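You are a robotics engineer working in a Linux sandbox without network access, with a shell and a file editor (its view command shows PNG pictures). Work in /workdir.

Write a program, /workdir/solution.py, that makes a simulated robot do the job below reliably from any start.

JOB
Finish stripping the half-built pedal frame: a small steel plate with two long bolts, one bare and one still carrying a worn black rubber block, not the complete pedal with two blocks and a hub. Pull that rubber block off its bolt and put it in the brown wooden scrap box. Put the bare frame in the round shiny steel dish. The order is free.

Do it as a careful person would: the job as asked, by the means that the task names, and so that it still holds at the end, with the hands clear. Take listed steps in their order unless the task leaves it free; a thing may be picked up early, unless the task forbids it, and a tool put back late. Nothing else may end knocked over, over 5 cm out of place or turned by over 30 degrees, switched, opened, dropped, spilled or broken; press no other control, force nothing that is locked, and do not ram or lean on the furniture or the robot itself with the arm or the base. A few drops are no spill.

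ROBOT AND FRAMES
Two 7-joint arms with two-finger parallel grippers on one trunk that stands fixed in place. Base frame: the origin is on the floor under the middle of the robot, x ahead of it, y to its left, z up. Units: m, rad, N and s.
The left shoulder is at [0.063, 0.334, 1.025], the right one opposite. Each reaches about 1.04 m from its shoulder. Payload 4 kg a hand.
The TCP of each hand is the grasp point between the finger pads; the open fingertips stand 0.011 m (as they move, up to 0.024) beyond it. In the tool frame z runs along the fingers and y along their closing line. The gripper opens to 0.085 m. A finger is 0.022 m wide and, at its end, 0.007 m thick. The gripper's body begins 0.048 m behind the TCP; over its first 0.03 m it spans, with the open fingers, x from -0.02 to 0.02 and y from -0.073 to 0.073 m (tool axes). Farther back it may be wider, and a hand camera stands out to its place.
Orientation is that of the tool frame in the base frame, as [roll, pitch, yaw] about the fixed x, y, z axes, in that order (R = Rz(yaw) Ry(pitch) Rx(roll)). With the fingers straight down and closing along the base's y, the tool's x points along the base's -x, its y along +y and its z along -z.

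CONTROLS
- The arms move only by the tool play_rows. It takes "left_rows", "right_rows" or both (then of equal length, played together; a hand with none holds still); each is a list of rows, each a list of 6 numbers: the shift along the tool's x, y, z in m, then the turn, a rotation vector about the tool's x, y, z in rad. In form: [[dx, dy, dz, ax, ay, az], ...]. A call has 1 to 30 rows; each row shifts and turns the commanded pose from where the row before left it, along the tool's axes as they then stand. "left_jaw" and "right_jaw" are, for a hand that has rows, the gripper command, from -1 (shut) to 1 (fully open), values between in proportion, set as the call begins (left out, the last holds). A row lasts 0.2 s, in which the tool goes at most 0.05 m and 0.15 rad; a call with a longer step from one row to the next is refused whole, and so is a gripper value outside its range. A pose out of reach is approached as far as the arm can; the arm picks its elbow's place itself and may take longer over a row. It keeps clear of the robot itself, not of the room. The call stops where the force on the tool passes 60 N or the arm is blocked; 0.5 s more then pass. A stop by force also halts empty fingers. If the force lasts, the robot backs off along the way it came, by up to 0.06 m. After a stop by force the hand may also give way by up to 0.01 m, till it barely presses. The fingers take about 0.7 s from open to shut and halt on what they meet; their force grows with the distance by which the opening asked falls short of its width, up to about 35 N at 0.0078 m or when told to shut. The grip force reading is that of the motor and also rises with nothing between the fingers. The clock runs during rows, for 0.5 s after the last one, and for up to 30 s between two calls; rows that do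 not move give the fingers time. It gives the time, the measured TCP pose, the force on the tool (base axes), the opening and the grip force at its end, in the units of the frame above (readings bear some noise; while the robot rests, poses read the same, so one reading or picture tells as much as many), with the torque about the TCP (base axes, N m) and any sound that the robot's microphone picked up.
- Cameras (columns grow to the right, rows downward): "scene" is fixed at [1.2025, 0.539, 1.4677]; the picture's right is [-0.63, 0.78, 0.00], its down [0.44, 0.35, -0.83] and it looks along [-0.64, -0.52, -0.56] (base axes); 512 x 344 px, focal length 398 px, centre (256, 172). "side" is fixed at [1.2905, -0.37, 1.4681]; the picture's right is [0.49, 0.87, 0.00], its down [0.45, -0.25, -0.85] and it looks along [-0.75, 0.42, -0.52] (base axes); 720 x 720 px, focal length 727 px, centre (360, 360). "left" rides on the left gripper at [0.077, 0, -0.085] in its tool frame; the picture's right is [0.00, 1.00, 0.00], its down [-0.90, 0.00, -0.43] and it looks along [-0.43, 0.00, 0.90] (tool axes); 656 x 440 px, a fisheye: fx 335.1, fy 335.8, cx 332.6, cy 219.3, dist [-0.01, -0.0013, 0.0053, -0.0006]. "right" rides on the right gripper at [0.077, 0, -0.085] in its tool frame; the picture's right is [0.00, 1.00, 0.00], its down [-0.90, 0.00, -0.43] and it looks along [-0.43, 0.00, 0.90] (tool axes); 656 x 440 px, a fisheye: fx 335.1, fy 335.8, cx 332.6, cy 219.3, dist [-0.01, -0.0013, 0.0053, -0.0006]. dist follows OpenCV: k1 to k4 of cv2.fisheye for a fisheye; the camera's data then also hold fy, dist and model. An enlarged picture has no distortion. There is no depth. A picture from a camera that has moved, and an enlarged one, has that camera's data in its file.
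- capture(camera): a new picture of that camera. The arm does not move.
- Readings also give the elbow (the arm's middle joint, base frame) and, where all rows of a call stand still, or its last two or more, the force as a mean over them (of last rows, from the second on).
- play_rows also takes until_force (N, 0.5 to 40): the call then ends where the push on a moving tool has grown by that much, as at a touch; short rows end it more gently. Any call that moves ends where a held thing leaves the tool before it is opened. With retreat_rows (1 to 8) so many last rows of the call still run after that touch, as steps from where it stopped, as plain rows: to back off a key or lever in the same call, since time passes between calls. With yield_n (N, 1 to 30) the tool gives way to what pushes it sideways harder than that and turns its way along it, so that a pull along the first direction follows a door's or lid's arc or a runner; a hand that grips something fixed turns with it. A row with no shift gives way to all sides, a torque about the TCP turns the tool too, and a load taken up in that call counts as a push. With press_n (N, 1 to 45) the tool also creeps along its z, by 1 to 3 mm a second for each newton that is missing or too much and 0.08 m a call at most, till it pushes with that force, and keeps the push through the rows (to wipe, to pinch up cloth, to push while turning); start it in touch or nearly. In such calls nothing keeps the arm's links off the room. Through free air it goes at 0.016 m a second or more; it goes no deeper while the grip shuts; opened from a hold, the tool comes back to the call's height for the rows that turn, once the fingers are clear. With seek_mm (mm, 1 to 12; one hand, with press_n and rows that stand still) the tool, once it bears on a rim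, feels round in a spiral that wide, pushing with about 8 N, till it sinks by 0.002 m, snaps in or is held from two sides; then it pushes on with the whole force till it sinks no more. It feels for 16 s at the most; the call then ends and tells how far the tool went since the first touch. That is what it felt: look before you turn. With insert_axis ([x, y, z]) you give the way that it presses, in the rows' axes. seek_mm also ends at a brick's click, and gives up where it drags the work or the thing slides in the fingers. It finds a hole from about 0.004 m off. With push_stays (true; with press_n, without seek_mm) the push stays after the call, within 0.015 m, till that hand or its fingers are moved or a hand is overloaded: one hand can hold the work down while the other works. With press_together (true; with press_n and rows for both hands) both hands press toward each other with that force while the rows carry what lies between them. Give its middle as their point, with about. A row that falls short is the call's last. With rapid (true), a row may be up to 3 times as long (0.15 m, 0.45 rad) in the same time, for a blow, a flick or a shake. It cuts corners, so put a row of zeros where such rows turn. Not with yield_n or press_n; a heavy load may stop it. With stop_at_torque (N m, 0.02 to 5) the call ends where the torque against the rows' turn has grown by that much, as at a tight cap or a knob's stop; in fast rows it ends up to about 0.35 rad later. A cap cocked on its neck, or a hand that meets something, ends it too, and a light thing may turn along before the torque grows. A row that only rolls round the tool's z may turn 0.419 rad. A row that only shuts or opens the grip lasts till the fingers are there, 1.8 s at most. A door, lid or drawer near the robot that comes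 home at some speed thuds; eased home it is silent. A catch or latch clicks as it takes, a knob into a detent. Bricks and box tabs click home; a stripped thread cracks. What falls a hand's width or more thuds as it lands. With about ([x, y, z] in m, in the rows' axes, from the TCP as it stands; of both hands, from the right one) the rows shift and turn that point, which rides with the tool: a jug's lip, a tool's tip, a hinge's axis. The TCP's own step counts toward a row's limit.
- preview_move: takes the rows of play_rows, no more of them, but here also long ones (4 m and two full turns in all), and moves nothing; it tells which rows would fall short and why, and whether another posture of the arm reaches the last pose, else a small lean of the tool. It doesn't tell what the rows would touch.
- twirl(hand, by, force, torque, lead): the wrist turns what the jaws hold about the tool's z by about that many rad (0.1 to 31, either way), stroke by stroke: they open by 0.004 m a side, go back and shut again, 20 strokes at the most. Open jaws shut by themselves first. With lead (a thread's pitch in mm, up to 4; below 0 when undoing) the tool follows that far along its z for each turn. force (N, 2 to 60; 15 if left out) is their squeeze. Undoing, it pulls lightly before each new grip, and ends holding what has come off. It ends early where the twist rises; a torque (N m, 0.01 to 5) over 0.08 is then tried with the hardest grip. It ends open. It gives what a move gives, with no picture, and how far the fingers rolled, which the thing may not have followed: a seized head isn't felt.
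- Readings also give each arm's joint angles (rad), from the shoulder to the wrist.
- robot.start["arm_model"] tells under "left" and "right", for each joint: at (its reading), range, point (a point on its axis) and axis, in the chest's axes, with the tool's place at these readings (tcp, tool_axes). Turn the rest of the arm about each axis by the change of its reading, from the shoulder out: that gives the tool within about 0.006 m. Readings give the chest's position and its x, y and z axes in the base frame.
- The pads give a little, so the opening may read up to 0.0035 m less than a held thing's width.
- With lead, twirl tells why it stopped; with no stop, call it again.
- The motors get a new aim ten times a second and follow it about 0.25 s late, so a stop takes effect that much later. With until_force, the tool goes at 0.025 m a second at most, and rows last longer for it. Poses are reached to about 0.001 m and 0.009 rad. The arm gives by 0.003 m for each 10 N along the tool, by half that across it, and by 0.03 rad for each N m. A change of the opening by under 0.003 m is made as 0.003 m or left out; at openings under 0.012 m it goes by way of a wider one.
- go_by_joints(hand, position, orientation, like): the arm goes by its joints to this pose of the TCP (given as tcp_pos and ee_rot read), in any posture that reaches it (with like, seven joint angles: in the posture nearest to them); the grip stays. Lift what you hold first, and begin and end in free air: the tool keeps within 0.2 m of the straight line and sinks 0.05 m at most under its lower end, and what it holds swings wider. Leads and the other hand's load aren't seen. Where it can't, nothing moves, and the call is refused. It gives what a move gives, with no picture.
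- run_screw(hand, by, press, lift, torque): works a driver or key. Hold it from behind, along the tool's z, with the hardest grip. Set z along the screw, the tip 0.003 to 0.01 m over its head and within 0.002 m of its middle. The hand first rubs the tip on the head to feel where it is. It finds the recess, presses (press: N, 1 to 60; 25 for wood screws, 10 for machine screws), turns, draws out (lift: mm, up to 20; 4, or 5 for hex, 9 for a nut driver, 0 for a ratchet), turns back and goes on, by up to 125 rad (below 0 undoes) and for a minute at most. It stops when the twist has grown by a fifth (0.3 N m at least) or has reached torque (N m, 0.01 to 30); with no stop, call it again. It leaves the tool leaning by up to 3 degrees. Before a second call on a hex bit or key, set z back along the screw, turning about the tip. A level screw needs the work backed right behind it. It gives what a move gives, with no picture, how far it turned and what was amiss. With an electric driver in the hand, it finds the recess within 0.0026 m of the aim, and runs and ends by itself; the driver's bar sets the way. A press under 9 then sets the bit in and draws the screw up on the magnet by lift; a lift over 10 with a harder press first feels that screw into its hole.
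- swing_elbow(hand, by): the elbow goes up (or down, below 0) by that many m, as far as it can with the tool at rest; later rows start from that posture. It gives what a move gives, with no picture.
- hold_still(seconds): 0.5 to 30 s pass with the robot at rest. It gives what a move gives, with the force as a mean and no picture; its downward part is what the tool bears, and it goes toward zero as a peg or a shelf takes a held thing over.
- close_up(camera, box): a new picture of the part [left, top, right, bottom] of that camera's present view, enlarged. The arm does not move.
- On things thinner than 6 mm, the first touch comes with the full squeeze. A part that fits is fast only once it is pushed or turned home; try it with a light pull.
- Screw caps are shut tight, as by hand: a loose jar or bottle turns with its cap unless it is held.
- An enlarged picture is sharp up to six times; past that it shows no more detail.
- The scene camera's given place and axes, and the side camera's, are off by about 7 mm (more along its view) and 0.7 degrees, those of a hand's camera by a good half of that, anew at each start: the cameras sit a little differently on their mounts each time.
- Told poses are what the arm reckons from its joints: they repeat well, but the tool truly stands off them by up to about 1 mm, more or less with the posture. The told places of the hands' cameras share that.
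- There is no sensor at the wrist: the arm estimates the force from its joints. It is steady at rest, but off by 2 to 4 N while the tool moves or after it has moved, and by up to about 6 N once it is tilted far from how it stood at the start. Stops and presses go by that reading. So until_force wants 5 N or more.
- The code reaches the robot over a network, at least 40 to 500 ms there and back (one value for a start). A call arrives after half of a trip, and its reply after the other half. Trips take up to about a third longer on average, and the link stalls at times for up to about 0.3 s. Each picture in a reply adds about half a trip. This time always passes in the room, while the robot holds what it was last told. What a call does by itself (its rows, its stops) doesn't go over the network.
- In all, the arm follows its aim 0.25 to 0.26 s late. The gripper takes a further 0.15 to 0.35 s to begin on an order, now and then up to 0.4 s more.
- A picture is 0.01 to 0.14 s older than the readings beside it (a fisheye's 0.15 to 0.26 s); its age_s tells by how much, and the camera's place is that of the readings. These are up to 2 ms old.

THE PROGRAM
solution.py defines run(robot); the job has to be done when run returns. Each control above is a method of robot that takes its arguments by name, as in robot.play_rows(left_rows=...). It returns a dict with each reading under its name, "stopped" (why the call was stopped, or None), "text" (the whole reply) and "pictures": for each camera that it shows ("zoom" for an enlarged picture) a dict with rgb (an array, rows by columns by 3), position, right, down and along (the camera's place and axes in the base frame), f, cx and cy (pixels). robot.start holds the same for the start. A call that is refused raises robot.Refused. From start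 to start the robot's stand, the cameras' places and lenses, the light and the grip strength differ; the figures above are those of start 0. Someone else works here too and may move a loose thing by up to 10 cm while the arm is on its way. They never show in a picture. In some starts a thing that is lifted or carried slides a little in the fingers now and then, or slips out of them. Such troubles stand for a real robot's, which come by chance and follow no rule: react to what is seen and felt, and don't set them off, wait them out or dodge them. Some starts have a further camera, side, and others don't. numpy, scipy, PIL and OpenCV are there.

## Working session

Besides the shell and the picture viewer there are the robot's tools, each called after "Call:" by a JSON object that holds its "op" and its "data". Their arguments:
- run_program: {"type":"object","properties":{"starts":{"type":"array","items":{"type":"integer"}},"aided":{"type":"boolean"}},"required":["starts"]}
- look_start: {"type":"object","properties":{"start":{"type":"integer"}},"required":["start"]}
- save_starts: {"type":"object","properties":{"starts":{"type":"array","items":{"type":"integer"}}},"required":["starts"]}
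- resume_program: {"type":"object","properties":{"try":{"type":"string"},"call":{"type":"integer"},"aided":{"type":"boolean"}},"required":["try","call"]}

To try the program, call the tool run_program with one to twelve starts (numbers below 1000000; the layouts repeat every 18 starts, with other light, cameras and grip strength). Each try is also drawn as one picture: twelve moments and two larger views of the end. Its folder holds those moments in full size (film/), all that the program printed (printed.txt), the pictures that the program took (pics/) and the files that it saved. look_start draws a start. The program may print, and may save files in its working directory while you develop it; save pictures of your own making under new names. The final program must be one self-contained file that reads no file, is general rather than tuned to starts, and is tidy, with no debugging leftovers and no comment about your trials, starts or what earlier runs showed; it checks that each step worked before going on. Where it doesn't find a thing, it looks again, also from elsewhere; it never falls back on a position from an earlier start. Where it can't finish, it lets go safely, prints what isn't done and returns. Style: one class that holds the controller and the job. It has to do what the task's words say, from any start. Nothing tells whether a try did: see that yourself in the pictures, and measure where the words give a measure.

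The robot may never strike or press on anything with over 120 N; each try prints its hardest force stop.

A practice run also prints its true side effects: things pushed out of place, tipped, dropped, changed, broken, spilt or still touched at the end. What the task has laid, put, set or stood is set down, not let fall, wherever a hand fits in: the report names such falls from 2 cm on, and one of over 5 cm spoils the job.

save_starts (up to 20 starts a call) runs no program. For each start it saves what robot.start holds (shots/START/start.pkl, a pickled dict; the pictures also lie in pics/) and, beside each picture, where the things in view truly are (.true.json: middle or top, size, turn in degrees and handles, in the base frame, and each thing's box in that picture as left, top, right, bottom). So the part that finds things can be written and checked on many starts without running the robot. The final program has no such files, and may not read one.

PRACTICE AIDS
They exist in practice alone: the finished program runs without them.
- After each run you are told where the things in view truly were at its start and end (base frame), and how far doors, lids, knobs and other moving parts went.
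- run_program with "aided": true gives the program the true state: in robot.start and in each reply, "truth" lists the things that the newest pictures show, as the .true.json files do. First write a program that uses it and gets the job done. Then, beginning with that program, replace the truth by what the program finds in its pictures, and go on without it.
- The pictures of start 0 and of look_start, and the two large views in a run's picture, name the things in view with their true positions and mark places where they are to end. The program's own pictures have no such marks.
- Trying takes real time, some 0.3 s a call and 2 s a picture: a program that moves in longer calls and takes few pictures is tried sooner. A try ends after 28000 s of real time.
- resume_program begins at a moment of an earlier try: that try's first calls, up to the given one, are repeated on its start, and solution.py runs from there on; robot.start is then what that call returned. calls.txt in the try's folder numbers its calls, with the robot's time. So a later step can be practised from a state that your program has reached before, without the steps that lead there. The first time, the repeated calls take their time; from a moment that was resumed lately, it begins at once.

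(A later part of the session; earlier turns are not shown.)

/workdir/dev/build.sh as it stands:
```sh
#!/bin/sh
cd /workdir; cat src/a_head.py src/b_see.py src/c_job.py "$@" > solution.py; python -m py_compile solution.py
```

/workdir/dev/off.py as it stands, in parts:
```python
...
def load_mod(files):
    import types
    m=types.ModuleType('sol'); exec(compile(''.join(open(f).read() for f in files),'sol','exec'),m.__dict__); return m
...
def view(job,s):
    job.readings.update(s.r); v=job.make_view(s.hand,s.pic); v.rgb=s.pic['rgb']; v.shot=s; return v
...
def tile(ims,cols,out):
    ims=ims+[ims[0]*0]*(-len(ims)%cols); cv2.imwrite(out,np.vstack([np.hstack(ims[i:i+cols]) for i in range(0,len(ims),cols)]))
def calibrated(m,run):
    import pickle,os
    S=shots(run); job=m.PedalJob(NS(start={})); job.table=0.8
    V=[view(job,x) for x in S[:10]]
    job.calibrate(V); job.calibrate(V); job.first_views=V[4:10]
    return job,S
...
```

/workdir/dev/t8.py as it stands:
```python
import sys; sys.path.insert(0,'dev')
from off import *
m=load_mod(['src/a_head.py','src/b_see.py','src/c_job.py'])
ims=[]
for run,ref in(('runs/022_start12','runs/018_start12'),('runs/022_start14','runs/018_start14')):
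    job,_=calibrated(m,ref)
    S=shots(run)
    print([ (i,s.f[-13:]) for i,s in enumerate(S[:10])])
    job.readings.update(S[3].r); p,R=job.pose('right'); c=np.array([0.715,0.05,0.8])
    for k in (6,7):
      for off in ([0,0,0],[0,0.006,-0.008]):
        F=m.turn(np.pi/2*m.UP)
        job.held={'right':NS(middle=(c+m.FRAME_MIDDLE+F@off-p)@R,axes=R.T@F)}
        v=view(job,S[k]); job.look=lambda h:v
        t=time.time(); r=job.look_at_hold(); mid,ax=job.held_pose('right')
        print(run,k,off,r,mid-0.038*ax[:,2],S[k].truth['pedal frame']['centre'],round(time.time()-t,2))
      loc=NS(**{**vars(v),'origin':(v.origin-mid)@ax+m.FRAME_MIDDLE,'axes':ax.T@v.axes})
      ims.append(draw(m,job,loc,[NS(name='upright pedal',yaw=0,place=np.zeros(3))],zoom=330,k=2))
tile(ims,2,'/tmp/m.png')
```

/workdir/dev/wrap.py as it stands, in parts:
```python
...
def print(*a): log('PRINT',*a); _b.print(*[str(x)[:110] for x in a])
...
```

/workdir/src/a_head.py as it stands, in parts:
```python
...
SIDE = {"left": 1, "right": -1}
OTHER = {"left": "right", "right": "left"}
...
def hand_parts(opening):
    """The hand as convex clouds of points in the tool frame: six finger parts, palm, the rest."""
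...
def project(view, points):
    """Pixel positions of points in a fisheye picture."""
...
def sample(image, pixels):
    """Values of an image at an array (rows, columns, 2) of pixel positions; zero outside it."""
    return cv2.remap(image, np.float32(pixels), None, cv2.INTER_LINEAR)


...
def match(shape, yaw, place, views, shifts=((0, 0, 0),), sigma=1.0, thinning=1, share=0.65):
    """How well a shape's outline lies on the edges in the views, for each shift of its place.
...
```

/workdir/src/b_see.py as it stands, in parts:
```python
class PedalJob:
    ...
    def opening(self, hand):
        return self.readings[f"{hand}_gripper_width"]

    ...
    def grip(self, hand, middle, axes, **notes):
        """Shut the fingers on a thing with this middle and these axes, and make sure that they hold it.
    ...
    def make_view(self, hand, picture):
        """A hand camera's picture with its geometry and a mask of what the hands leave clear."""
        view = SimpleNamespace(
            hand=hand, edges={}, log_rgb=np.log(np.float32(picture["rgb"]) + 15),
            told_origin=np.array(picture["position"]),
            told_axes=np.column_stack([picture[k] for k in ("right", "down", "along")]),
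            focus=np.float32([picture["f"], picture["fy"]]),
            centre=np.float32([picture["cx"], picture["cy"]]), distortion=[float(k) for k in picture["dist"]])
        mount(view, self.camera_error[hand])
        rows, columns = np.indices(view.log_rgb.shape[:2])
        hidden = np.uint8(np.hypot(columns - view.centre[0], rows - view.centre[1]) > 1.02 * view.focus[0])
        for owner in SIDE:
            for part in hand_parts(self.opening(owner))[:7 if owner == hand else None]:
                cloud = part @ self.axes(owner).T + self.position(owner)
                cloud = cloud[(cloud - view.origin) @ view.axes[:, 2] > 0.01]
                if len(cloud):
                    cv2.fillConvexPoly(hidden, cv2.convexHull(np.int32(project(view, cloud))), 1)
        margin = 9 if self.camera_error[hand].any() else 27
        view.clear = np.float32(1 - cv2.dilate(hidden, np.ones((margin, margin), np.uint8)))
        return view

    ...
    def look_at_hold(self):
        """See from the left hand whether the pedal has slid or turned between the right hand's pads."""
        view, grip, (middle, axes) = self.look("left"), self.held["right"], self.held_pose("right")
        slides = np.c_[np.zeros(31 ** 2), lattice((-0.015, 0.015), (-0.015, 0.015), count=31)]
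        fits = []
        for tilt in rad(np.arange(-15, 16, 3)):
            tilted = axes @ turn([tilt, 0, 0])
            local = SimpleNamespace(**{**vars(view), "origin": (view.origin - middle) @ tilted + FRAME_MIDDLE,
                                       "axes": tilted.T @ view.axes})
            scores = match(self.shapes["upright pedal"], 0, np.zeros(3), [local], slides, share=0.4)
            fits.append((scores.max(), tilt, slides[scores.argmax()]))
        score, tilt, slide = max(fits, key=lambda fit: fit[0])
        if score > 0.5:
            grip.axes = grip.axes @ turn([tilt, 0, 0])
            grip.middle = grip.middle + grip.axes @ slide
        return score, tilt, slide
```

View /tmp/m.png

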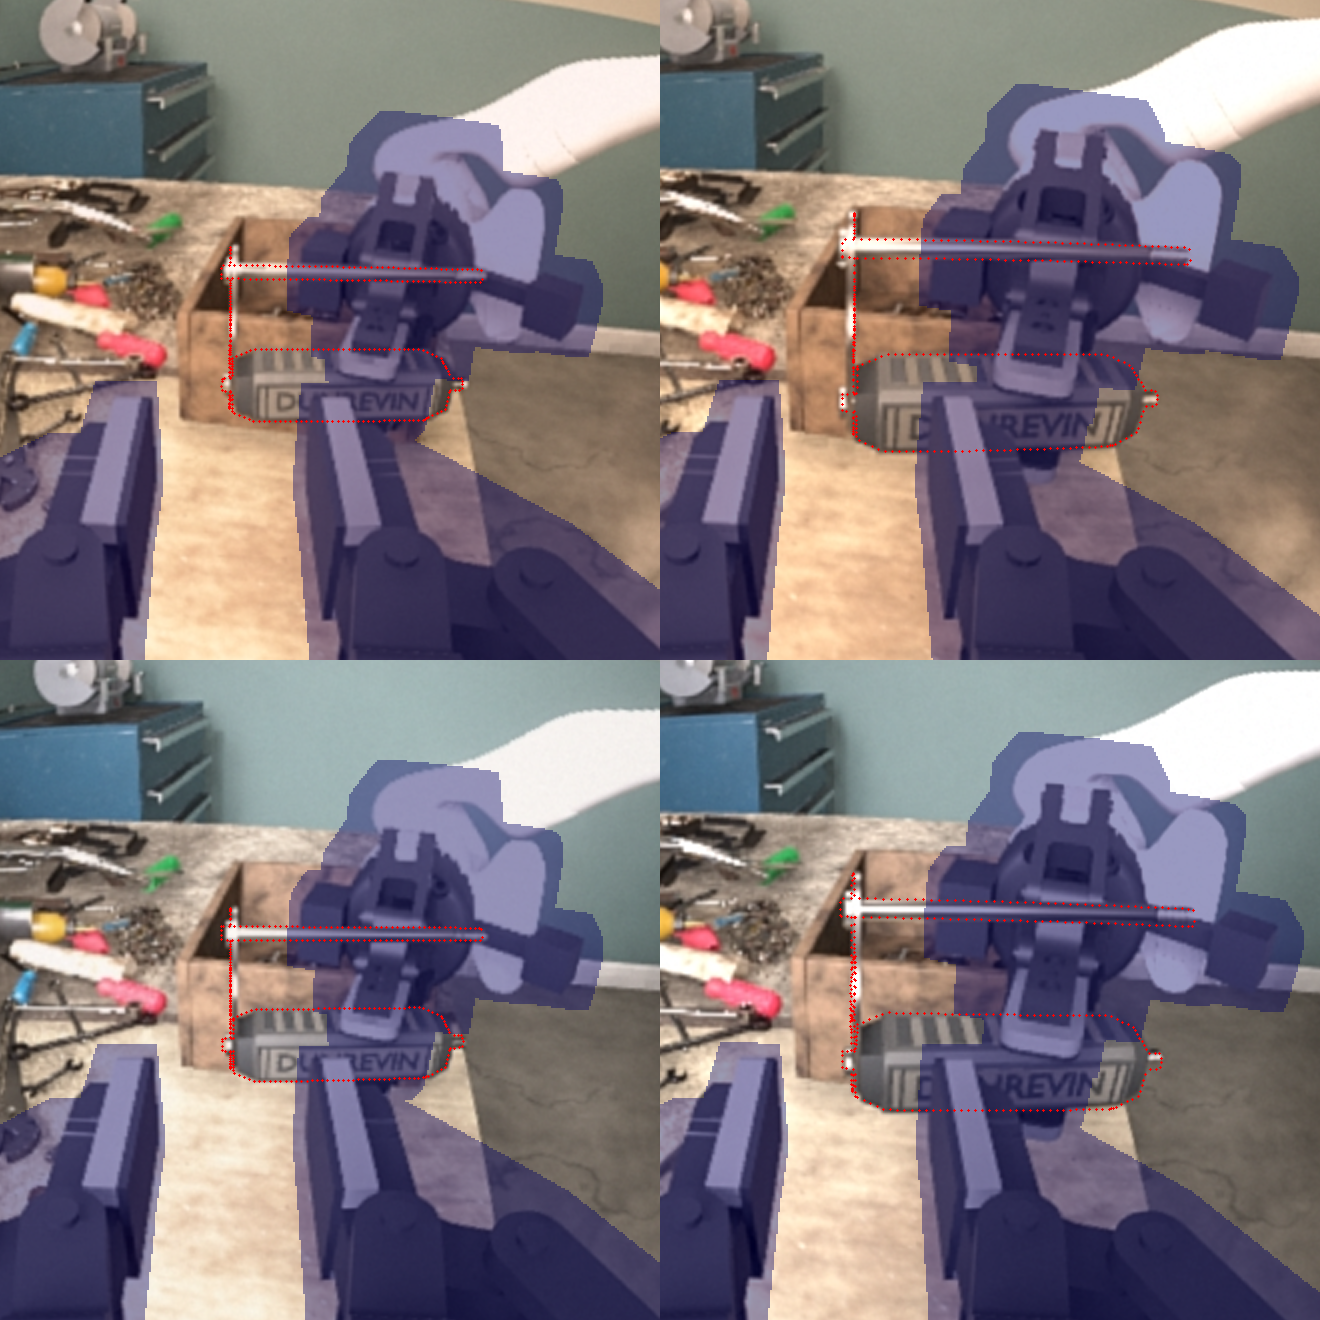

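```bash
cd /workdir && python - <<'E'
b=open('src/b_see.py').read()
b=b.replace('''        """A hand camera's picture with its geometry and a mask of what the hands leave clear."""''','''        """A hand camera's picture with its geometry and a mask of what the hands leave clear.

        The other hand is left unmasked while it holds the pedal, which is then in front of it.
        """''')
b=b.replace('''        for owner in SIDE:
            for part in hand_parts(self.opening(owner))''','''        offering = OTHER[hand] in self.held and self.held[OTHER[hand]].key == "pedal"
        for owner in (hand,) if offering else SIDE:
            for part in hand_parts(self.opening(owner))''')
b=b.replace('''            scores = match(self.shapes["upright pedal"], 0, np.zeros(3), [local], slides, share=0.4)
''','''            scores = match(self.shapes["upright pedal"], 0, np.zeros(3), [local], slides)
            scores -= 4 * np.linalg.norm(slides, axis=1) + 0.3 * abs(tilt)
''').replace("if score > 0.5:\n            grip.axes","if score > 0.4:\n            grip.axes")
open('src/b_see.py','w').write(b)
E
sed -i "s/job.held={'right':NS(/job.held={'right':NS(key='pedal',/; s/for off in (\[0,0,0\],\[0,0.006,-0.008\])/for off in ([0,0,0],[0,0.03,0],[0,0,0.03],[0,-0.01,0.012],[0,0.006,-0.008])/" dev/t8.py; python dev/t8.py | sed 's/np.float..//g'
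```

```text
[(0, '/000_left.png'), (1, '000_right.png'), (2, '011_right.png'), (3, '016_right.png'), (4, '018_right.png'), (5, '022_right.png'), (6, '/026_left.png'), (7, '/028_left.png'), (8, '/034_left.png'), (9, '/040_left.png')]
runs/022_start12 6 [0, 0, 0] ((0.5750705), (0.0), array([ 0.   ,  0.004, -0.001])) [0.7445 0.0656 1.0132] [0.743, 0.069, 1.014] 0.11
runs/022_start12 6 [0, 0.03, 0] ((0.31252524), (0.0), array([ 0.   , -0.014, -0.001])) [0.748  0.0398 1.0133] [0.743, 0.069, 1.014] 0.12
runs/022_start12 6 [0, 0, 0.03] ((0.2640952), (0.0), array([0.   , 0.005, 0.013])) [0.7132 0.0641 1.0133] [0.743, 0.069, 1.014] 0.12
runs/022_start12 6 [0, -0.01, 0.012] ((0.48170674), (0.0), array([ 0.   ,  0.014, -0.013])) [0.7445 0.0656 1.0132] [0.743, 0.069, 1.014] 0.11
runs/022_start12 6 [0, 0.006, -0.008] ((0.55090034), (0.0), array([ 0.   , -0.002,  0.007])) [0.7445 0.0656 1.0132] [0.743, 0.069, 1.014] 0.11
runs/022_start12 7 [0, 0, 0] ((0.6298592), (0.0), array([0.   , 0.002, 0.001])) [0.7422 0.0668 1.0132] [0.743, 0.069, 1.014] 0.12
runs/022_start12 7 [0, 0.03, 0] ((0.3352227), (0.0), array([0.   , 0.   , 0.001])) [0.748  0.0394 1.0133] [0.743, 0.069, 1.014] 0.11
runs/022_start12 7 [0, 0, 0.03] ((0.25506988), (-0.05235987755982989), array([0.   , 0.007, 0.007])) [0.7133 0.0638 1.0133] [0.743, 0.069, 1.014] 0.11
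runs/022_start12 7 [0, -0.01, 0.012] ((0.5543913), (0.0), array([ 0.   ,  0.012, -0.011])) [0.7422 0.0668 1.0132] [0.743, 0.069, 1.014] 0.11
runs/022_start12 7 [0, 0.006, -0.008] ((0.5895916), (0.0), array([ 0.   , -0.004,  0.009])) [0.7422 0.0668 1.0132] [0.743, 0.069, 1.014] 0.11
[(0, '/000_left.png'), (1, '000_right.png'), (2, '011_right.png'), (3, '016_right.png'), (4, '018_right.png'), (5, '022_right.png'), (6, '/026_left.png'), (7, '/028_left.png'), (8, '/034_left.png'), (9, '/041_left.png')]
runs/022_start14 6 [0, 0, 0] ((0.5864361), (0.05235987755982989), array([ 0.   ,  0.   , -0.001])) [0.7439 0.0668 1.0127] [0.743, 0.069, 1.013] 0.1
runs/022_start14 6 [0, 0.03, 0] ((0.23411258), (0.0), array([ 0.   , -0.008,  0.002])) [0.748  0.0391 1.0124] [0.743, 0.069, 1.013] 0.1
runs/022_start14 6 [0, 0, 0.03] ((0.2378743), (0.0), array([ 0.   , -0.002,  0.011])) [0.7131 0.0633 1.0126] [0.743, 0.069, 1.013] 0.1
runs/022_start14 6 [0, -0.01, 0.012] ((0.49502409), (0.0), array([ 0.   ,  0.011, -0.013])) [0.7438 0.0679 1.0127] [0.743, 0.069, 1.013] 0.1
runs/022_start14 6 [0, 0.006, -0.008] ((0.5611293), (0.0), array([ 0.   , -0.005,  0.007])) [0.7438 0.0679 1.0127] [0.743, 0.069, 1.013] 0.1
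runs/022_start14 7 [0, 0, 0] ((0.5055755), (0.0), array([0.   , 0.001, 0.   ])) [0.7431 0.0678 1.0135] [0.743, 0.069, 1.014] 0.1
runs/022_start14 7 [0, 0.03, 0] ((0.3140539), (0.0), array([ 0.   , -0.001,  0.002])) [0.7483 0.0392 1.0132] [0.743, 0.069, 1.014] 0.1
runs/022_start14 7 [0, 0, 0.03] ((0.2443117), (0.0), array([0.   , 0.002, 0.005])) [0.7134 0.0634 1.0134] [0.743, 0.069, 1.014] 0.1
runs/022_start14 7 [0, -0.01, 0.012] ((0.42245543), (0.0), array([ 0.   ,  0.011, -0.012])) [0.7431 0.0678 1.0135] [0.743, 0.069, 1.014] 0.1
runs/022_start14 7 [0, 0.006, -0.008] ((0.46843433), (0.0), array([ 0.   , -0.005,  0.008])) [0.7431 0.0678 1.0135] [0.743, 0.069, 1.014] 0.1
```

```bash
cd /workdir && dev/build.sh dev/wrap.py
```

```text
(no output)
```

Call:
{"op": "run_program", "data": {"starts": [12,13,14], "aided": true}}

```text
start 12: the program ran to its end; ended at 241 s after 123 calls; force stops 0; side effects: none; picture: runs/024_start12/film.png
truly, at the start (base frame, m): rubber block middle [0.715, 0.073, 0.845], turned -90.0 degrees; wooden box top [0.73, -0.3, 0.81], turned -90.0 degrees; pedal frame middle [0.715, 0.05, 0.803], turned -90.0 degrees; parts dish top [0.72, 0.3, 0.814], turned -90.0 degrees; old clamp middle [0.666, -0.226, 0.822], turned -100.0 degrees; old link plate middle [0.671, -0.267, 0.827], turned -70.0 degrees; old race middle [0.675, -0.298, 0.816], turned -86.0 degrees; worn rubber block middle [0.713, -0.259, 0.822], turned 26.0 degrees; old clamp middle [0.728, -0.267, 0.842], turned -86.0 degrees; old clamp middle [0.673, -0.344, 0.817], turned -78.0 degrees; old link plate middle [0.722, -0.305, 0.835], turned -68.0 degrees; old race middle [0.73, -0.222, 0.816], turned -94.0 degrees; wooden box middle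 [0.73, -0.3, 0.85], turned -90.0 degrees; old link plate middle [0.669, -0.378, 0.821], turned -101.0 degrees; old race middle [0.722, -0.342, 0.816], turned -102.0 degrees
truly, at the end (base frame, m): block bolt middle [0.696, 0.294, 0.821], turned 0.0 degrees; rubber block middle [0.733, -0.365, 0.838], turned 1.0 degrees; wooden box top [0.73, -0.3, 0.81], turned -90.0 degrees; pedal frame middle [0.719, 0.338, 0.826], turned 0.0 degrees; parts dish top [0.72, 0.3, 0.814], turned -90.0 degrees; old link plate middle [0.669, -0.378, 0.821], turned -101.0 degrees; old clamp middle [0.673, -0.344, 0.817], turned -78.0 degrees; old link plate middle [0.671, -0.267, 0.827], turned -70.0 degrees; old race middle [0.675, -0.298, 0.816], turned -86.0 degrees; old clamp middle [0.719, -0.387, 0.817], turned -94.0 degrees; old link plate middle [0.721, -0.306, 0.835], turned -70.0 degrees; wooden box middle [0.73, -0.3, 0.85], turned -90.0 degrees; old race middle [0.722, -0.342, 0.816], turned -102.0 degrees; old clamp middle [0.728, -0.267, 0.842], turned -86.0 degrees; old clamp middle [0.666, -0.226, 0.822], turned -100.0 degrees; steel parts dish middle [0.72, 0.3, 0.821], turned -90.0 degrees
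Done: the block is in the scrap box and the frame is in the dish.

start 13: the program ran to its end; ended at 391 s after 202 calls; force stops 0; side effects: none; picture: runs/024_start13/film.png
truly, at the start (base frame, m): rubber block middle [0.665, 0.073, 0.845], turned -90.0 degrees; wooden box top [0.68, -0.3, 0.81], turned -90.0 degrees; pedal frame middle [0.665, 0.05, 0.803], turned -90.0 degrees; parts dish top [0.67, 0.3, 0.814], turned -90.0 degrees; steel parts dish middle [0.67, 0.3, 0.821], turned -90.0 degrees
truly, at the end (base frame, m): block bolt middle [0.693, 0.298, 0.821], turned -179.0 degrees; rubber block middle [0.684, -0.363, 0.839], turned -179.0 degrees; wooden box top [0.68, -0.3, 0.81], turned -90.0 degrees; pedal frame middle [0.669, 0.341, 0.826], turned -179.0 degrees; parts dish top [0.67, 0.3, 0.814], turned -90.0 degrees; old link plate middle [0.619, -0.378, 0.821], turned -101.0 degrees; old clamp middle [0.623, -0.343, 0.817], turned -78.0 degrees; old race middle [0.625, -0.298, 0.816], turned -86.0 degrees; old link plate middle [0.672, -0.305, 0.835], turned -69.0 degrees; old link plate middle [0.621, -0.267, 0.827], turned -70.0 degrees; old clamp middle [0.669, -0.387, 0.817], turned -94.0 degrees; wooden box middle [0.68, -0.3, 0.85], turned -90.0 degrees; old race middle [0.672, -0.342, 0.816], turned -102.0 degrees; old clamp middle [0.678, -0.267, 0.842], turned -86.0 degrees; steel parts dish middle [0.67, 0.3, 0.821], turned -90.0 degrees; old clamp middle [0.616, -0.226, 0.822], turned -100.0 degrees
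Setback: the right hand lost the pedal
Done: the block is in the scrap box and the frame is in the dish.

start 14: the program ran to its end; ended at 279 s after 126 calls; force stops 0; side effects: none; picture: runs/024_start14/film.png
truly, at the start (base frame, m): rubber block middle [0.715, 0.073, 0.845], turned -90.0 degrees; wooden box top [0.73, -0.3, 0.81], turned -90.0 degrees; pedal frame middle [0.715, 0.05, 0.803], turned -90.0 degrees; parts dish top [0.72, 0.3, 0.814], turned -90.0 degrees; steel parts dish middle [0.72, 0.3, 0.821], turned -90.0 degrees
truly, at the end (base frame, m): block bolt middle [0.697, 0.298, 0.821], turned -1.0 degrees; rubber block middle [0.731, -0.368, 0.838], turned 2.0 degrees; wooden box top [0.73, -0.3, 0.81], turned -90.0 degrees; pedal frame middle [0.721, 0.341, 0.826], turned -1.0 degrees; parts dish top [0.72, 0.3, 0.814], turned -90.0 degrees; old link plate middle [0.669, -0.378, 0.821], turned -101.0 degrees; old clamp middle [0.673, -0.344, 0.817], turned -78.0 degrees; old link plate middle [0.671, -0.267, 0.827], turned -69.0 degrees; old race middle [0.675, -0.298, 0.816], turned -86.0 degrees; old clamp middle [0.718, -0.387, 0.817], turned -95.0 degrees; wooden box middle [0.73, -0.3, 0.85], turned -90.0 degrees; old race middle [0.722, -0.342, 0.816], turned -102.0 degrees; old link plate middle [0.714, -0.306, 0.819], turned -55.0 degrees; old clamp middle [0.728, -0.267, 0.842], turned -86.0 degrees; old clamp middle [0.666, -0.226, 0.822], turned -100.0 degrees; steel parts dish middle [0.72, 0.3, 0.821], turned -90.0 degrees
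Done: the block is in the scrap box and the frame is in the dish.
```

```bash
cd /workdir; cut -c1-210 runs/024_start13/log.txt; echo; cut -c1-210 runs/024_start14/log.txt
```

```text
1 JOINTS left [0.503, 0.101, 0.312, 1.679, 0.117, 0.773, -0.258]
2 JOINTS right [0.478, 0.098, 0.281, 1.684, 0.134, 0.764, -0.274]
26 48s find_container box -> None 0.8000 <box [ 0.6806 -0.3     0.8   ] 90 s=0.96>
26 48s find_container dish -> None 0.8000 <dish [0.671  0.2996 0.8   ] 0 s=1.04>
37 96s inspect right pedal -> <upright pedal [0.6659 0.0496 0.8   ] 90 s=0.91> pedal[0.665, 0.05, 0.803] -90/0 rubbe[0.665, 0.073, 0.845] -90/0
37 96s plan_pick pedal -> ('right', (-1.5707963267948966), (0.3490658503988659)) 
39 JOINTS right [0.737, 0.084, 0.438, 2.354, -0.529, -0.55, 0.323]
46 114s approach right pedal -> None <upright pedal [0.6656 0.0493 0.8   ] 90 s=0.91>pedal[0.665, 0.05, 0.803] -90/0 rubbe[0.665, 0.073, 0.845] -90/0
47 115s grip right -> None w=0.022 F=40.9
48 STOP stopped in row 5 (right hand): the held thing left the tool; the commanded pose is now the measured one
PRINT Setback: the right hand lost the pedal
65 146s inspect right pedal -> <pedal on its right [0.6137 0.0677 0.8   ] 116 s=0.65> pedal[0.63, 0.036, 0.812] -154/90 rubbe[0.632, 0.084, 0.812] -154/90
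65 146s plan_pick pedal -> ('left', (0.0), (2.0943951023931953)) 
69 JOINTS left [0.414, 0.421, 0.841, 1.405, -0.838, 1.449, -1.548]
76 172s approach left pedal -> None <pedal on its right [0.6129 0.0701 0.8   ] 117 s=0.67>pedal[0.63, 0.036, 0.812] -154/90 rubbe[0.632, 0.084, 0.812] -154/90
80 178s touch_down left -> None [0.6252 0.099  0.8259] F=[-2.0, 0.9, 0.3] az=117 z=[ 0.2243 -0.4492 -0.8648]
82 180s grip left -> None w=0.0224 F=40.7
97 214s touch_down left -> None [0.6529 0.0262 0.8625] F=[-2.8, -0.5, -0.8] az=0 z=[ 0.8679  0.0051 -0.4967]
114 243s inspect right pedal -> <upright pedal [0.668  0.0488 0.8   ] -89 s=0.97> pedal[0.668, 0.05, 0.803] 90/0 rubbe[0.668, 0.027, 0.845] 90/0
114 243s plan_pick pedal -> ('right', (1.5707963267948966), (0.3490658503988659)) 
116 JOINTS right [0.518, 0.082, 0.223, 2.353, -0.503, -0.553, 0.316]
123 262s approach right pedal -> None <upright pedal [0.668  0.0487 0.8   ] -89 s=0.96>pedal[0.668, 0.05, 0.803] 90/0 rubbe[0.668, 0.027, 0.845] 90/0
124 264s grip right -> None w=0.022 F=40.9
137 284s look_at_hold -> ((0.52945477), (0.0), array([ 0.   ,  0.001, -0.001])) [0.6951 0.0682 0.9665] pedal[0.694, 0.067, 0.967] 137/89 rubbe[0.653, 0.062, 0.99] 137/89
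140 289s grip left -> None w=0.0019 F=34.6
141 290s spread -> None gap=-0.0013 L=[-9.6, 0.6, -0.2] 0.0019 R=[4.7, 4.0, -2.0] 0.022
142 291s spread -> None gap=-0.0014 L=[-16.0, -0.4, 1.2] 0.0019 R=[9.6, 4.7, -2.5] 0.022
143 292s spread -> None gap=0.0171 L=[-1.6, 1.1, -0.1] 0.0019 R=[-4.8, 3.7, -1.6] 0.022
144 296s spread -> None gap=0.1154 L=[-2.5, 2.5, -0.1] 0.0019 R=[-4.7, 2.5, -1.9] 0.022
145 298s pull_apart -> None 
149 304s container_stands right box -> True <box [ 0.6809 -0.3001  0.8   ] 90 s=1.20>pedal[0.745, 0.144, 0.966] 131/89 rubbe[0.681, -0.352, 0.95] 179/35
160 329s touch_down right -> None [ 0.6813 -0.353   0.8548] F=[0.9, 1.7, 0.5] az=90 z=[ 0.0008 -0.1682 -0.9858]
166 336s container_stands right box -> True <box [ 0.6804 -0.3011  0.8   ] 90 s=1.15>pedal[0.745, 0.144, 0.966] 130/89 rubbe[0.684, -0.363, 0.839] -179/85
172 345s container_stands left dish -> True <dish [0.6712 0.2993 0.8   ] 0 s=0.80>pedal[0.677, 0.338, 0.911] -179/90 rubbe[0.684, -0.363, 0.839] -179/85
181 362s touch_down left -> None [0.6664 0.3365 0.8407] F=[-0.7, 0.4, -1.1] az=-0 z=[ 0.002  -0.0036 -1.    ]
198 384s frame_is_in_dish -> True pedal[0.669, 0.341, 0.826] -179/96 rubbe[0.684, -0.363, 0.839] -179/85
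PRINT Done: the block is in the scrap box and the frame is in the dish.

1 JOINTS left [0.513, 0.148, 0.33, 1.84, 0.131, 0.564, -0.295]
2 JOINTS right [0.576, 0.15, 0.408, 1.841, 0.087, 0.564, -0.248]
26 54s find_container box -> None 0.8003 <box [ 0.7297 -0.3014  0.8003] 90 s=0.96>
26 54s find_container dish -> None 0.8003 <dish [0.7202 0.2972 0.8003] 0 s=0.97>
38 108s inspect right pedal -> <upright pedal [0.7152 0.0487 0.8003] 90 s=0.89> pedal[0.715, 0.05, 0.803] -90/0 rubbe[0.715, 0.073, 0.845] -90/0
38 108s plan_pick pedal -> ('right', (-1.5707963267948966), (0.3490658503988659)) 
40 JOINTS right [0.489, 0.084, 0.182, 2.349, -0.534, -0.559, 0.347]
47 130s approach right pedal -> None <upright pedal [0.7151 0.0487 0.8003] 90 s=0.88>pedal[0.715, 0.05, 0.803] -90/0 rubbe[0.715, 0.073, 0.845] -90/0
48 132s grip right -> None w=0.0218 F=33.0
60 153s look_at_hold -> ((0.5296371), (0.0), array([ 0.   ,  0.   , -0.001])) [0.7397 0.0646 1.0135] pedal[0.738, 0.065, 1.014] -85/90 rubbe[0.697, 0.06, 0.991] -85/90
63 159s grip left -> None w=0.0019 F=26.5
64 161s spread -> None gap=-0.0009 L=[-2.4, -1.8, 0.0] 0.0019 R=[9.3, 2.4, 3.5] 0.0218
65 162s spread -> None gap=-0.0009 L=[-9.2, -2.8, 0.5] 0.0019 R=[15.7, 3.4, 3.2] 0.0218
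66 164s spread -> None gap=0.0187 L=[4.5, -0.8, 0.4] 0.0019 R=[2.0, 0.9, 3.4] 0.0218
67 167s spread -> None gap=0.1152 L=[4.6, 0.0, -0.1] 0.0019 R=[2.2, -0.6, 2.9] 0.0218
68 169s pull_apart -> None 
72 175s container_stands right box -> True <box [ 0.7308 -0.3012  0.8003] 90 s=1.16>pedal[0.789, 0.142, 1.014] -127/90 rubbe[0.73, -0.354, 0.945] 0/32
85 207s touch_down right -> None [ 0.7306 -0.3549  0.8569] F=[1.0, -1.9, -0.8] az=90 z=[ 0.002  -0.1751 -0.9846]
91 217s container_stands right box -> True <box [ 0.731  -0.3014  0.8003] 90 s=1.18>pedal[0.789, 0.142, 1.014] -136/90 rubbe[0.731, -0.368, 0.838] 2/86
96 224s container_stands left dish -> True <dish [0.7191 0.2986 0.8003] 0 s=0.78>pedal[0.728, 0.337, 0.906] 0/90 rubbe[0.731, -0.368, 0.838] 2/86
105 244s touch_down left -> None [0.7242 0.3373 0.841 ] F=[1.2, -0.9, 1.0] az=-0 z=[ 0.003   0.0016 -1.    ]
122 270s frame_is_in_dish -> True pedal[0.721, 0.341, 0.826] -1/96 rubbe[0.731, -0.368, 0.838] 2/86
PRINT Done: the block is in the scrap box and the frame is in the dish.
```

View /workdir/runs/024_start13/film.png

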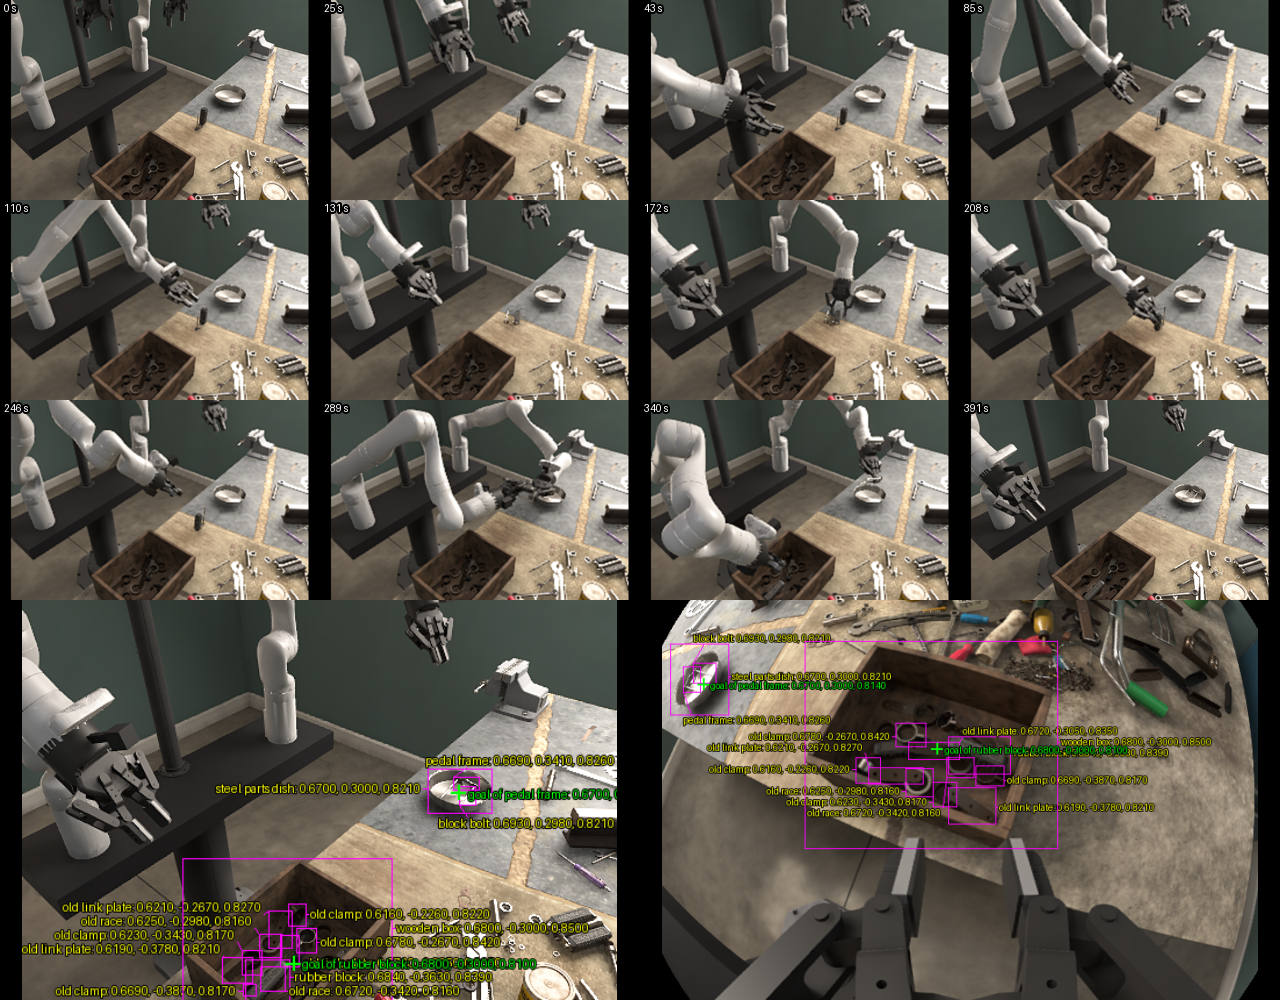

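```bash
cd /workdir && sed -n '/^6[89] /,/^9[2-6] /p' runs/024_start14/moves.txt | cut -c1-170; python - <<'E'
import json
for r in ('024_start12','024_start14'):
    L=[json.loads(l) for l in open(f'/workdir/runs/{r}/truth.jsonl')]
    seen={}
    for l in L[-6:]:
        for t in l['truth'] or []:
            c=t.get('centre')
            if c and -0.42<c[1]<-0.2 and c[0]<0.83: seen[(t['name'],round(c[0]*25),round(c[1]*25))]=(c,t['yaw'],t['tilt'],t.get('foot_top_z'))
    for k,v in sorted(seen.items()): print(r[-2:],k[0],v)
E
ls runs/024_start14/pics | grep png | tail -6
```

```text
68 169 play_ l [0.7873 0.1533 1.0188] q[-0.28, 1.35, -0.38, 0.58, -1.18, 1.52, 1.89] e[0.4529, 0.4479, 1.1171] F[5.3, -0.6, -0.2] w0.0019
69 171 play_ r [ 0.6609 -0.0911  0.9818] q[0.19, 0.81, 0.42, 1.67, 1.42, -1.39, 0.38] e[0.3631, -0.279, 1.3122] F[0.9, 1.0, 2.4] w0.0218
70 173 play_ r [ 0.6955 -0.2219  0.9742] q[0.09, 0.84, 0.6, 1.3, 1.79, -1.48, -0.41] e[0.3761, -0.3081, 1.3017] F[1.0, 1.9, 2.6] w0.0218
71 175 play_ r [ 0.7303 -0.3529  0.9661] q[-0.2, 1.18, 0.67, 0.32, 1.93, -1.91, -1.32] e[0.4411, -0.413, 1.1821] F[1.0, 0.2, 1.9] w0.0218
73 178 play_ r [ 0.7299 -0.3545  0.9646] q[0.03, 1.08, 0.88, 0.46, 2.16, -1.81, -1.3] e[0.4338, -0.3262, 1.2169] F[0.9, -1.2, 0.4] w0.0218
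74 180 play_ r [ 0.7305 -0.3534  0.9657] q[0.26, 1.09, 1.09, 0.51, 2.39, -1.73, -1.35] e[0.426, -0.2411, 1.2132] F[-0.1, -1.8, -2.0] w0.0218
75 185 play_ r [ 0.73   -0.3543  0.8935] q[0.33, 1.14, 1.09, 0.72, 2.37, -1.55, -1.28] e[0.427, -0.213, 1.1931] F[1.5, -0.4, 0.7] w0.0218
76 192 play_ r [ 0.7307 -0.3542  0.859 ] q[0.35, 1.18, 1.08, 0.78, 2.36, -1.48, -1.27] e[0.4309, -0.204, 1.1789] F[1.5, -0.9, 2.8] w0.0218
77 194 play_ r [ 0.731  -0.3546  0.8584] q[0.35, 1.18, 1.08, 0.78, 2.36, -1.48, -1.26] e[0.43, -0.2029, 1.1791] F[1.7, -0.9, -0.1] w0.0218
79 196 play_ r [ 0.7307 -0.3548  0.8617] q[0.35, 1.18, 1.08, 0.78, 2.36, -1.48, -1.26] e[0.43, -0.2051, 1.181] F[1.2, -1.5, -1.7] w0.0218
80 199 play_ r [ 0.7305 -0.355   0.8564] q[0.35, 1.18, 1.08, 0.78, 2.35, -1.47, -1.26] e[0.431, -0.204, 1.1791] F[1.5, -2.0, 0.3] w0.0218
82 202 play_ r [ 0.7302 -0.3548  0.8604] q[0.35, 1.18, 1.08, 0.78, 2.35, -1.48, -1.26] e[0.4301, -0.2049, 1.181] F[1.3, -2.3, -1.8] w0.0218
83 204 play_ r [ 0.7308 -0.355   0.8564] q[0.35, 1.18, 1.08, 0.78, 2.35, -1.47, -1.26] e[0.4309, -0.204, 1.1779] F[0.9, -1.9, 0.6] w0.0218
85 207 play_ r [ 0.7306 -0.3549  0.8569] q[0.35, 1.18, 1.08, 0.78, 2.35, -1.48, -1.26] e[0.431, -0.2041, 1.1789] F[1.0, -1.9, -0.8] w0.0218
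86 208 play_ r [ 0.7308 -0.3549  0.8572] q[0.34, 1.19, 1.08, 0.76, 2.35, -1.49, -1.26] e[0.433, -0.2071, 1.1771] F[1.2, -2.0, -0.6] w0.034
87 210 play_ r [ 0.7302 -0.3425  0.9267] q[0.31, 1.13, 1.1, 0.61, 2.37, -1.65, -1.32] e[0.4261, -0.22, 1.1999] F[-0.4, -1.1, -0.6] w0.034
88 212 play_ r [ 0.7303 -0.3433  0.9649] q[0.27, 1.1, 1.1, 0.48, 2.37, -1.75, -1.36] e[0.4269, -0.239, 1.2091] F[0.1, -1.6, -0.9] w0.034
89 214 play_ r [ 0.7307 -0.3418  0.9645] q[0.06, 1.08, 0.92, 0.47, 2.14, -1.8, -1.29] e[0.4339, -0.3161, 1.217] F[1.0, 0.1, 0.2] w0.034
90 217 play_ r [ 0.7298 -0.3434  0.9658] q[-0.16, 1.16, 0.72, 0.38, 1.9, -1.9, -1.29] e[0.441, -0.3999, 1.188] F[0.1, -0.6, 1.3] w0.034
92 219 play_ l [0.7659 0.2139 0.9919] q[-0.41, 0.93, -0.31, 1.35, -1.31, 0.98, 2.0] e[0.3662, 0.4688, 1.2781] F[4.4, 0.4, 1.1] w0.0019
12 old clamp ([0.673, -0.344, 0.817], -78.0, 0, [0.81, 0.824])
12 old clamp ([0.666, -0.226, 0.822], -100.0, 90, [0.8, 0.843])
12 old clamp ([0.719, -0.387, 0.817], -94.0, 0, [0.81, 0.824])
12 old clamp ([0.728, -0.267, 0.842], -86.0, 0, [0.835, 0.849])
12 old clamp ([0.773, -0.307, 0.827], -113.0, 38, [0.806, 0.848])
12 old link plate ([0.669, -0.378, 0.821], -101.0, 18, [0.809, 0.833])
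12 old link plate ([0.671, -0.267, 0.827], -70.0, 13, [0.819, 0.836])
12 old link plate ([0.721, -0.306, 0.835], -70.0, 18, [0.822, 0.848])
12 old link plate ([0.773, -0.346, 0.823], -105.0, 20, [0.809, 0.838])
12 old race ([0.675, -0.298, 0.816], -86.0, 0, [0.81, 0.822])
12 old race ([0.722, -0.342, 0.816], -102.0, 0, [0.81, 0.822])
12 old race ([0.73, -0.222, 0.816], -94.0, 0, [0.81, 0.822])
12 rubber block ([0.733, -0.365, 0.838], 1.0, 85, [0.821, 0.856])
12 rusty spindle ([0.757, -0.354, 0.816], 66.0, 93, [0.805, 0.827])
12 wooden box ([0.73, -0.3, 0.85], -90.0, 0, [0.8, 0.9])
12 worn rubber block ([0.713, -0.259, 0.822], 26.0, 90, [0.81, 0.835])
14 old clamp ([0.673, -0.344, 0.817], -78.0, 0, [0.81, 0.824])
14 old clamp ([0.666, -0.226, 0.822], -100.0, 90, [0.8, 0.843])
14 old clamp ([0.718, -0.387, 0.817], -95.0, 0, [0.81, 0.824])
14 old clamp ([0.728, -0.267, 0.842], -86.0, 0, [0.835, 0.849])
14 old clamp ([0.773, -0.307, 0.827], -113.0, 38, [0.806, 0.848])
14 old link plate ([0.669, -0.378, 0.821], -101.0, 18, [0.809, 0.832])
14 old link plate ([0.671, -0.267, 0.827], -69.0, 12, [0.819, 0.835])
14 old link plate ([0.714, -0.306, 0.819], -55.0, 13, [0.809, 0.829])
14 old link plate ([0.774, -0.347, 0.823], -106.0, 20, [0.809, 0.837])
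14 old link plate ([0.78, -0.225, 0.811], -86.0, 0, [0.81, 0.812])
14 old race ([0.675, -0.298, 0.816], -86.0, 0, [0.81, 0.822])
14 old race ([0.722, -0.342, 0.816], -102.0, 0, [0.81, 0.822])
14 old race ([0.73, -0.222, 0.816], -94.0, 0, [0.81, 0.822])
14 rubber block ([0.731, -0.368, 0.838], 2.0, 86, [0.822, 0.854])
14 rusty spindle ([0.757, -0.354, 0.816], 66.0, 93, [0.805, 0.827])
14 wooden box ([0.73, -0.3, 0.85], -90.0, 0, [0.8, 0.9])
14 worn rubber block ([0.713, -0.259, 0.822], 26.0, 90, [0.81, 0.835])
077_left.png
092_right.png
115_right.png
120_left.png
144_left.png
150_left.png
```

```bash
cd /workdir && cat > dev/t9.py <<'E'
import sys; sys.path.insert(0,'dev')
from off import *
m=load_mod(['src/a_head.py','src/b_see.py','src/c_job.py'])
ims=[]
for run,ks in(('runs/024_start12',(8,-4)),('runs/024_start14',(-4,))):
    job,S=calibrated(m,run)
    for k in ks:
        v=view(job,S[k]); print(S[k].f)
        y,x=np.meshgrid(np.arange(0.14,-0.14,-0.0004),np.arange(0.11,-0.11,-0.0004),indexing='xy')
        P=np.dstack([0.73+x,-0.3+y,np.full_like(x,0.822)])
        im=m.sample(v.rgb[...,::-1].copy(),m.project(v,P)); im=np.uint8(np.clip((im/255.)**0.6*300,0,255))
        for a in np.arange(-0.12,0.13,0.02):
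            cv2.putText(im,f'{a:.2f}',(int((0.14-a)/0.0004)-15,12),0,0.35,(0,255,255),1); cv2.line(im,(int((0.14-a)/0.0004),14),(int((0.14-a)/0.0004),24),(0,255,255))
        for a in np.arange(-0.1,0.11,0.02): cv2.putText(im,f'{a:.2f}-',(0,int((0.11-a)/0.0004)+4),0,0.35,(0,255,255),1)
        ims.append(im)
tile(ims,2,'/tmp/m.png')
E
python dev/t9.py
```

```text
runs/024_start12/pics/026_right.png
runs/024_start12/pics/109_right.png
runs/024_start14/pics/115_right.png
```

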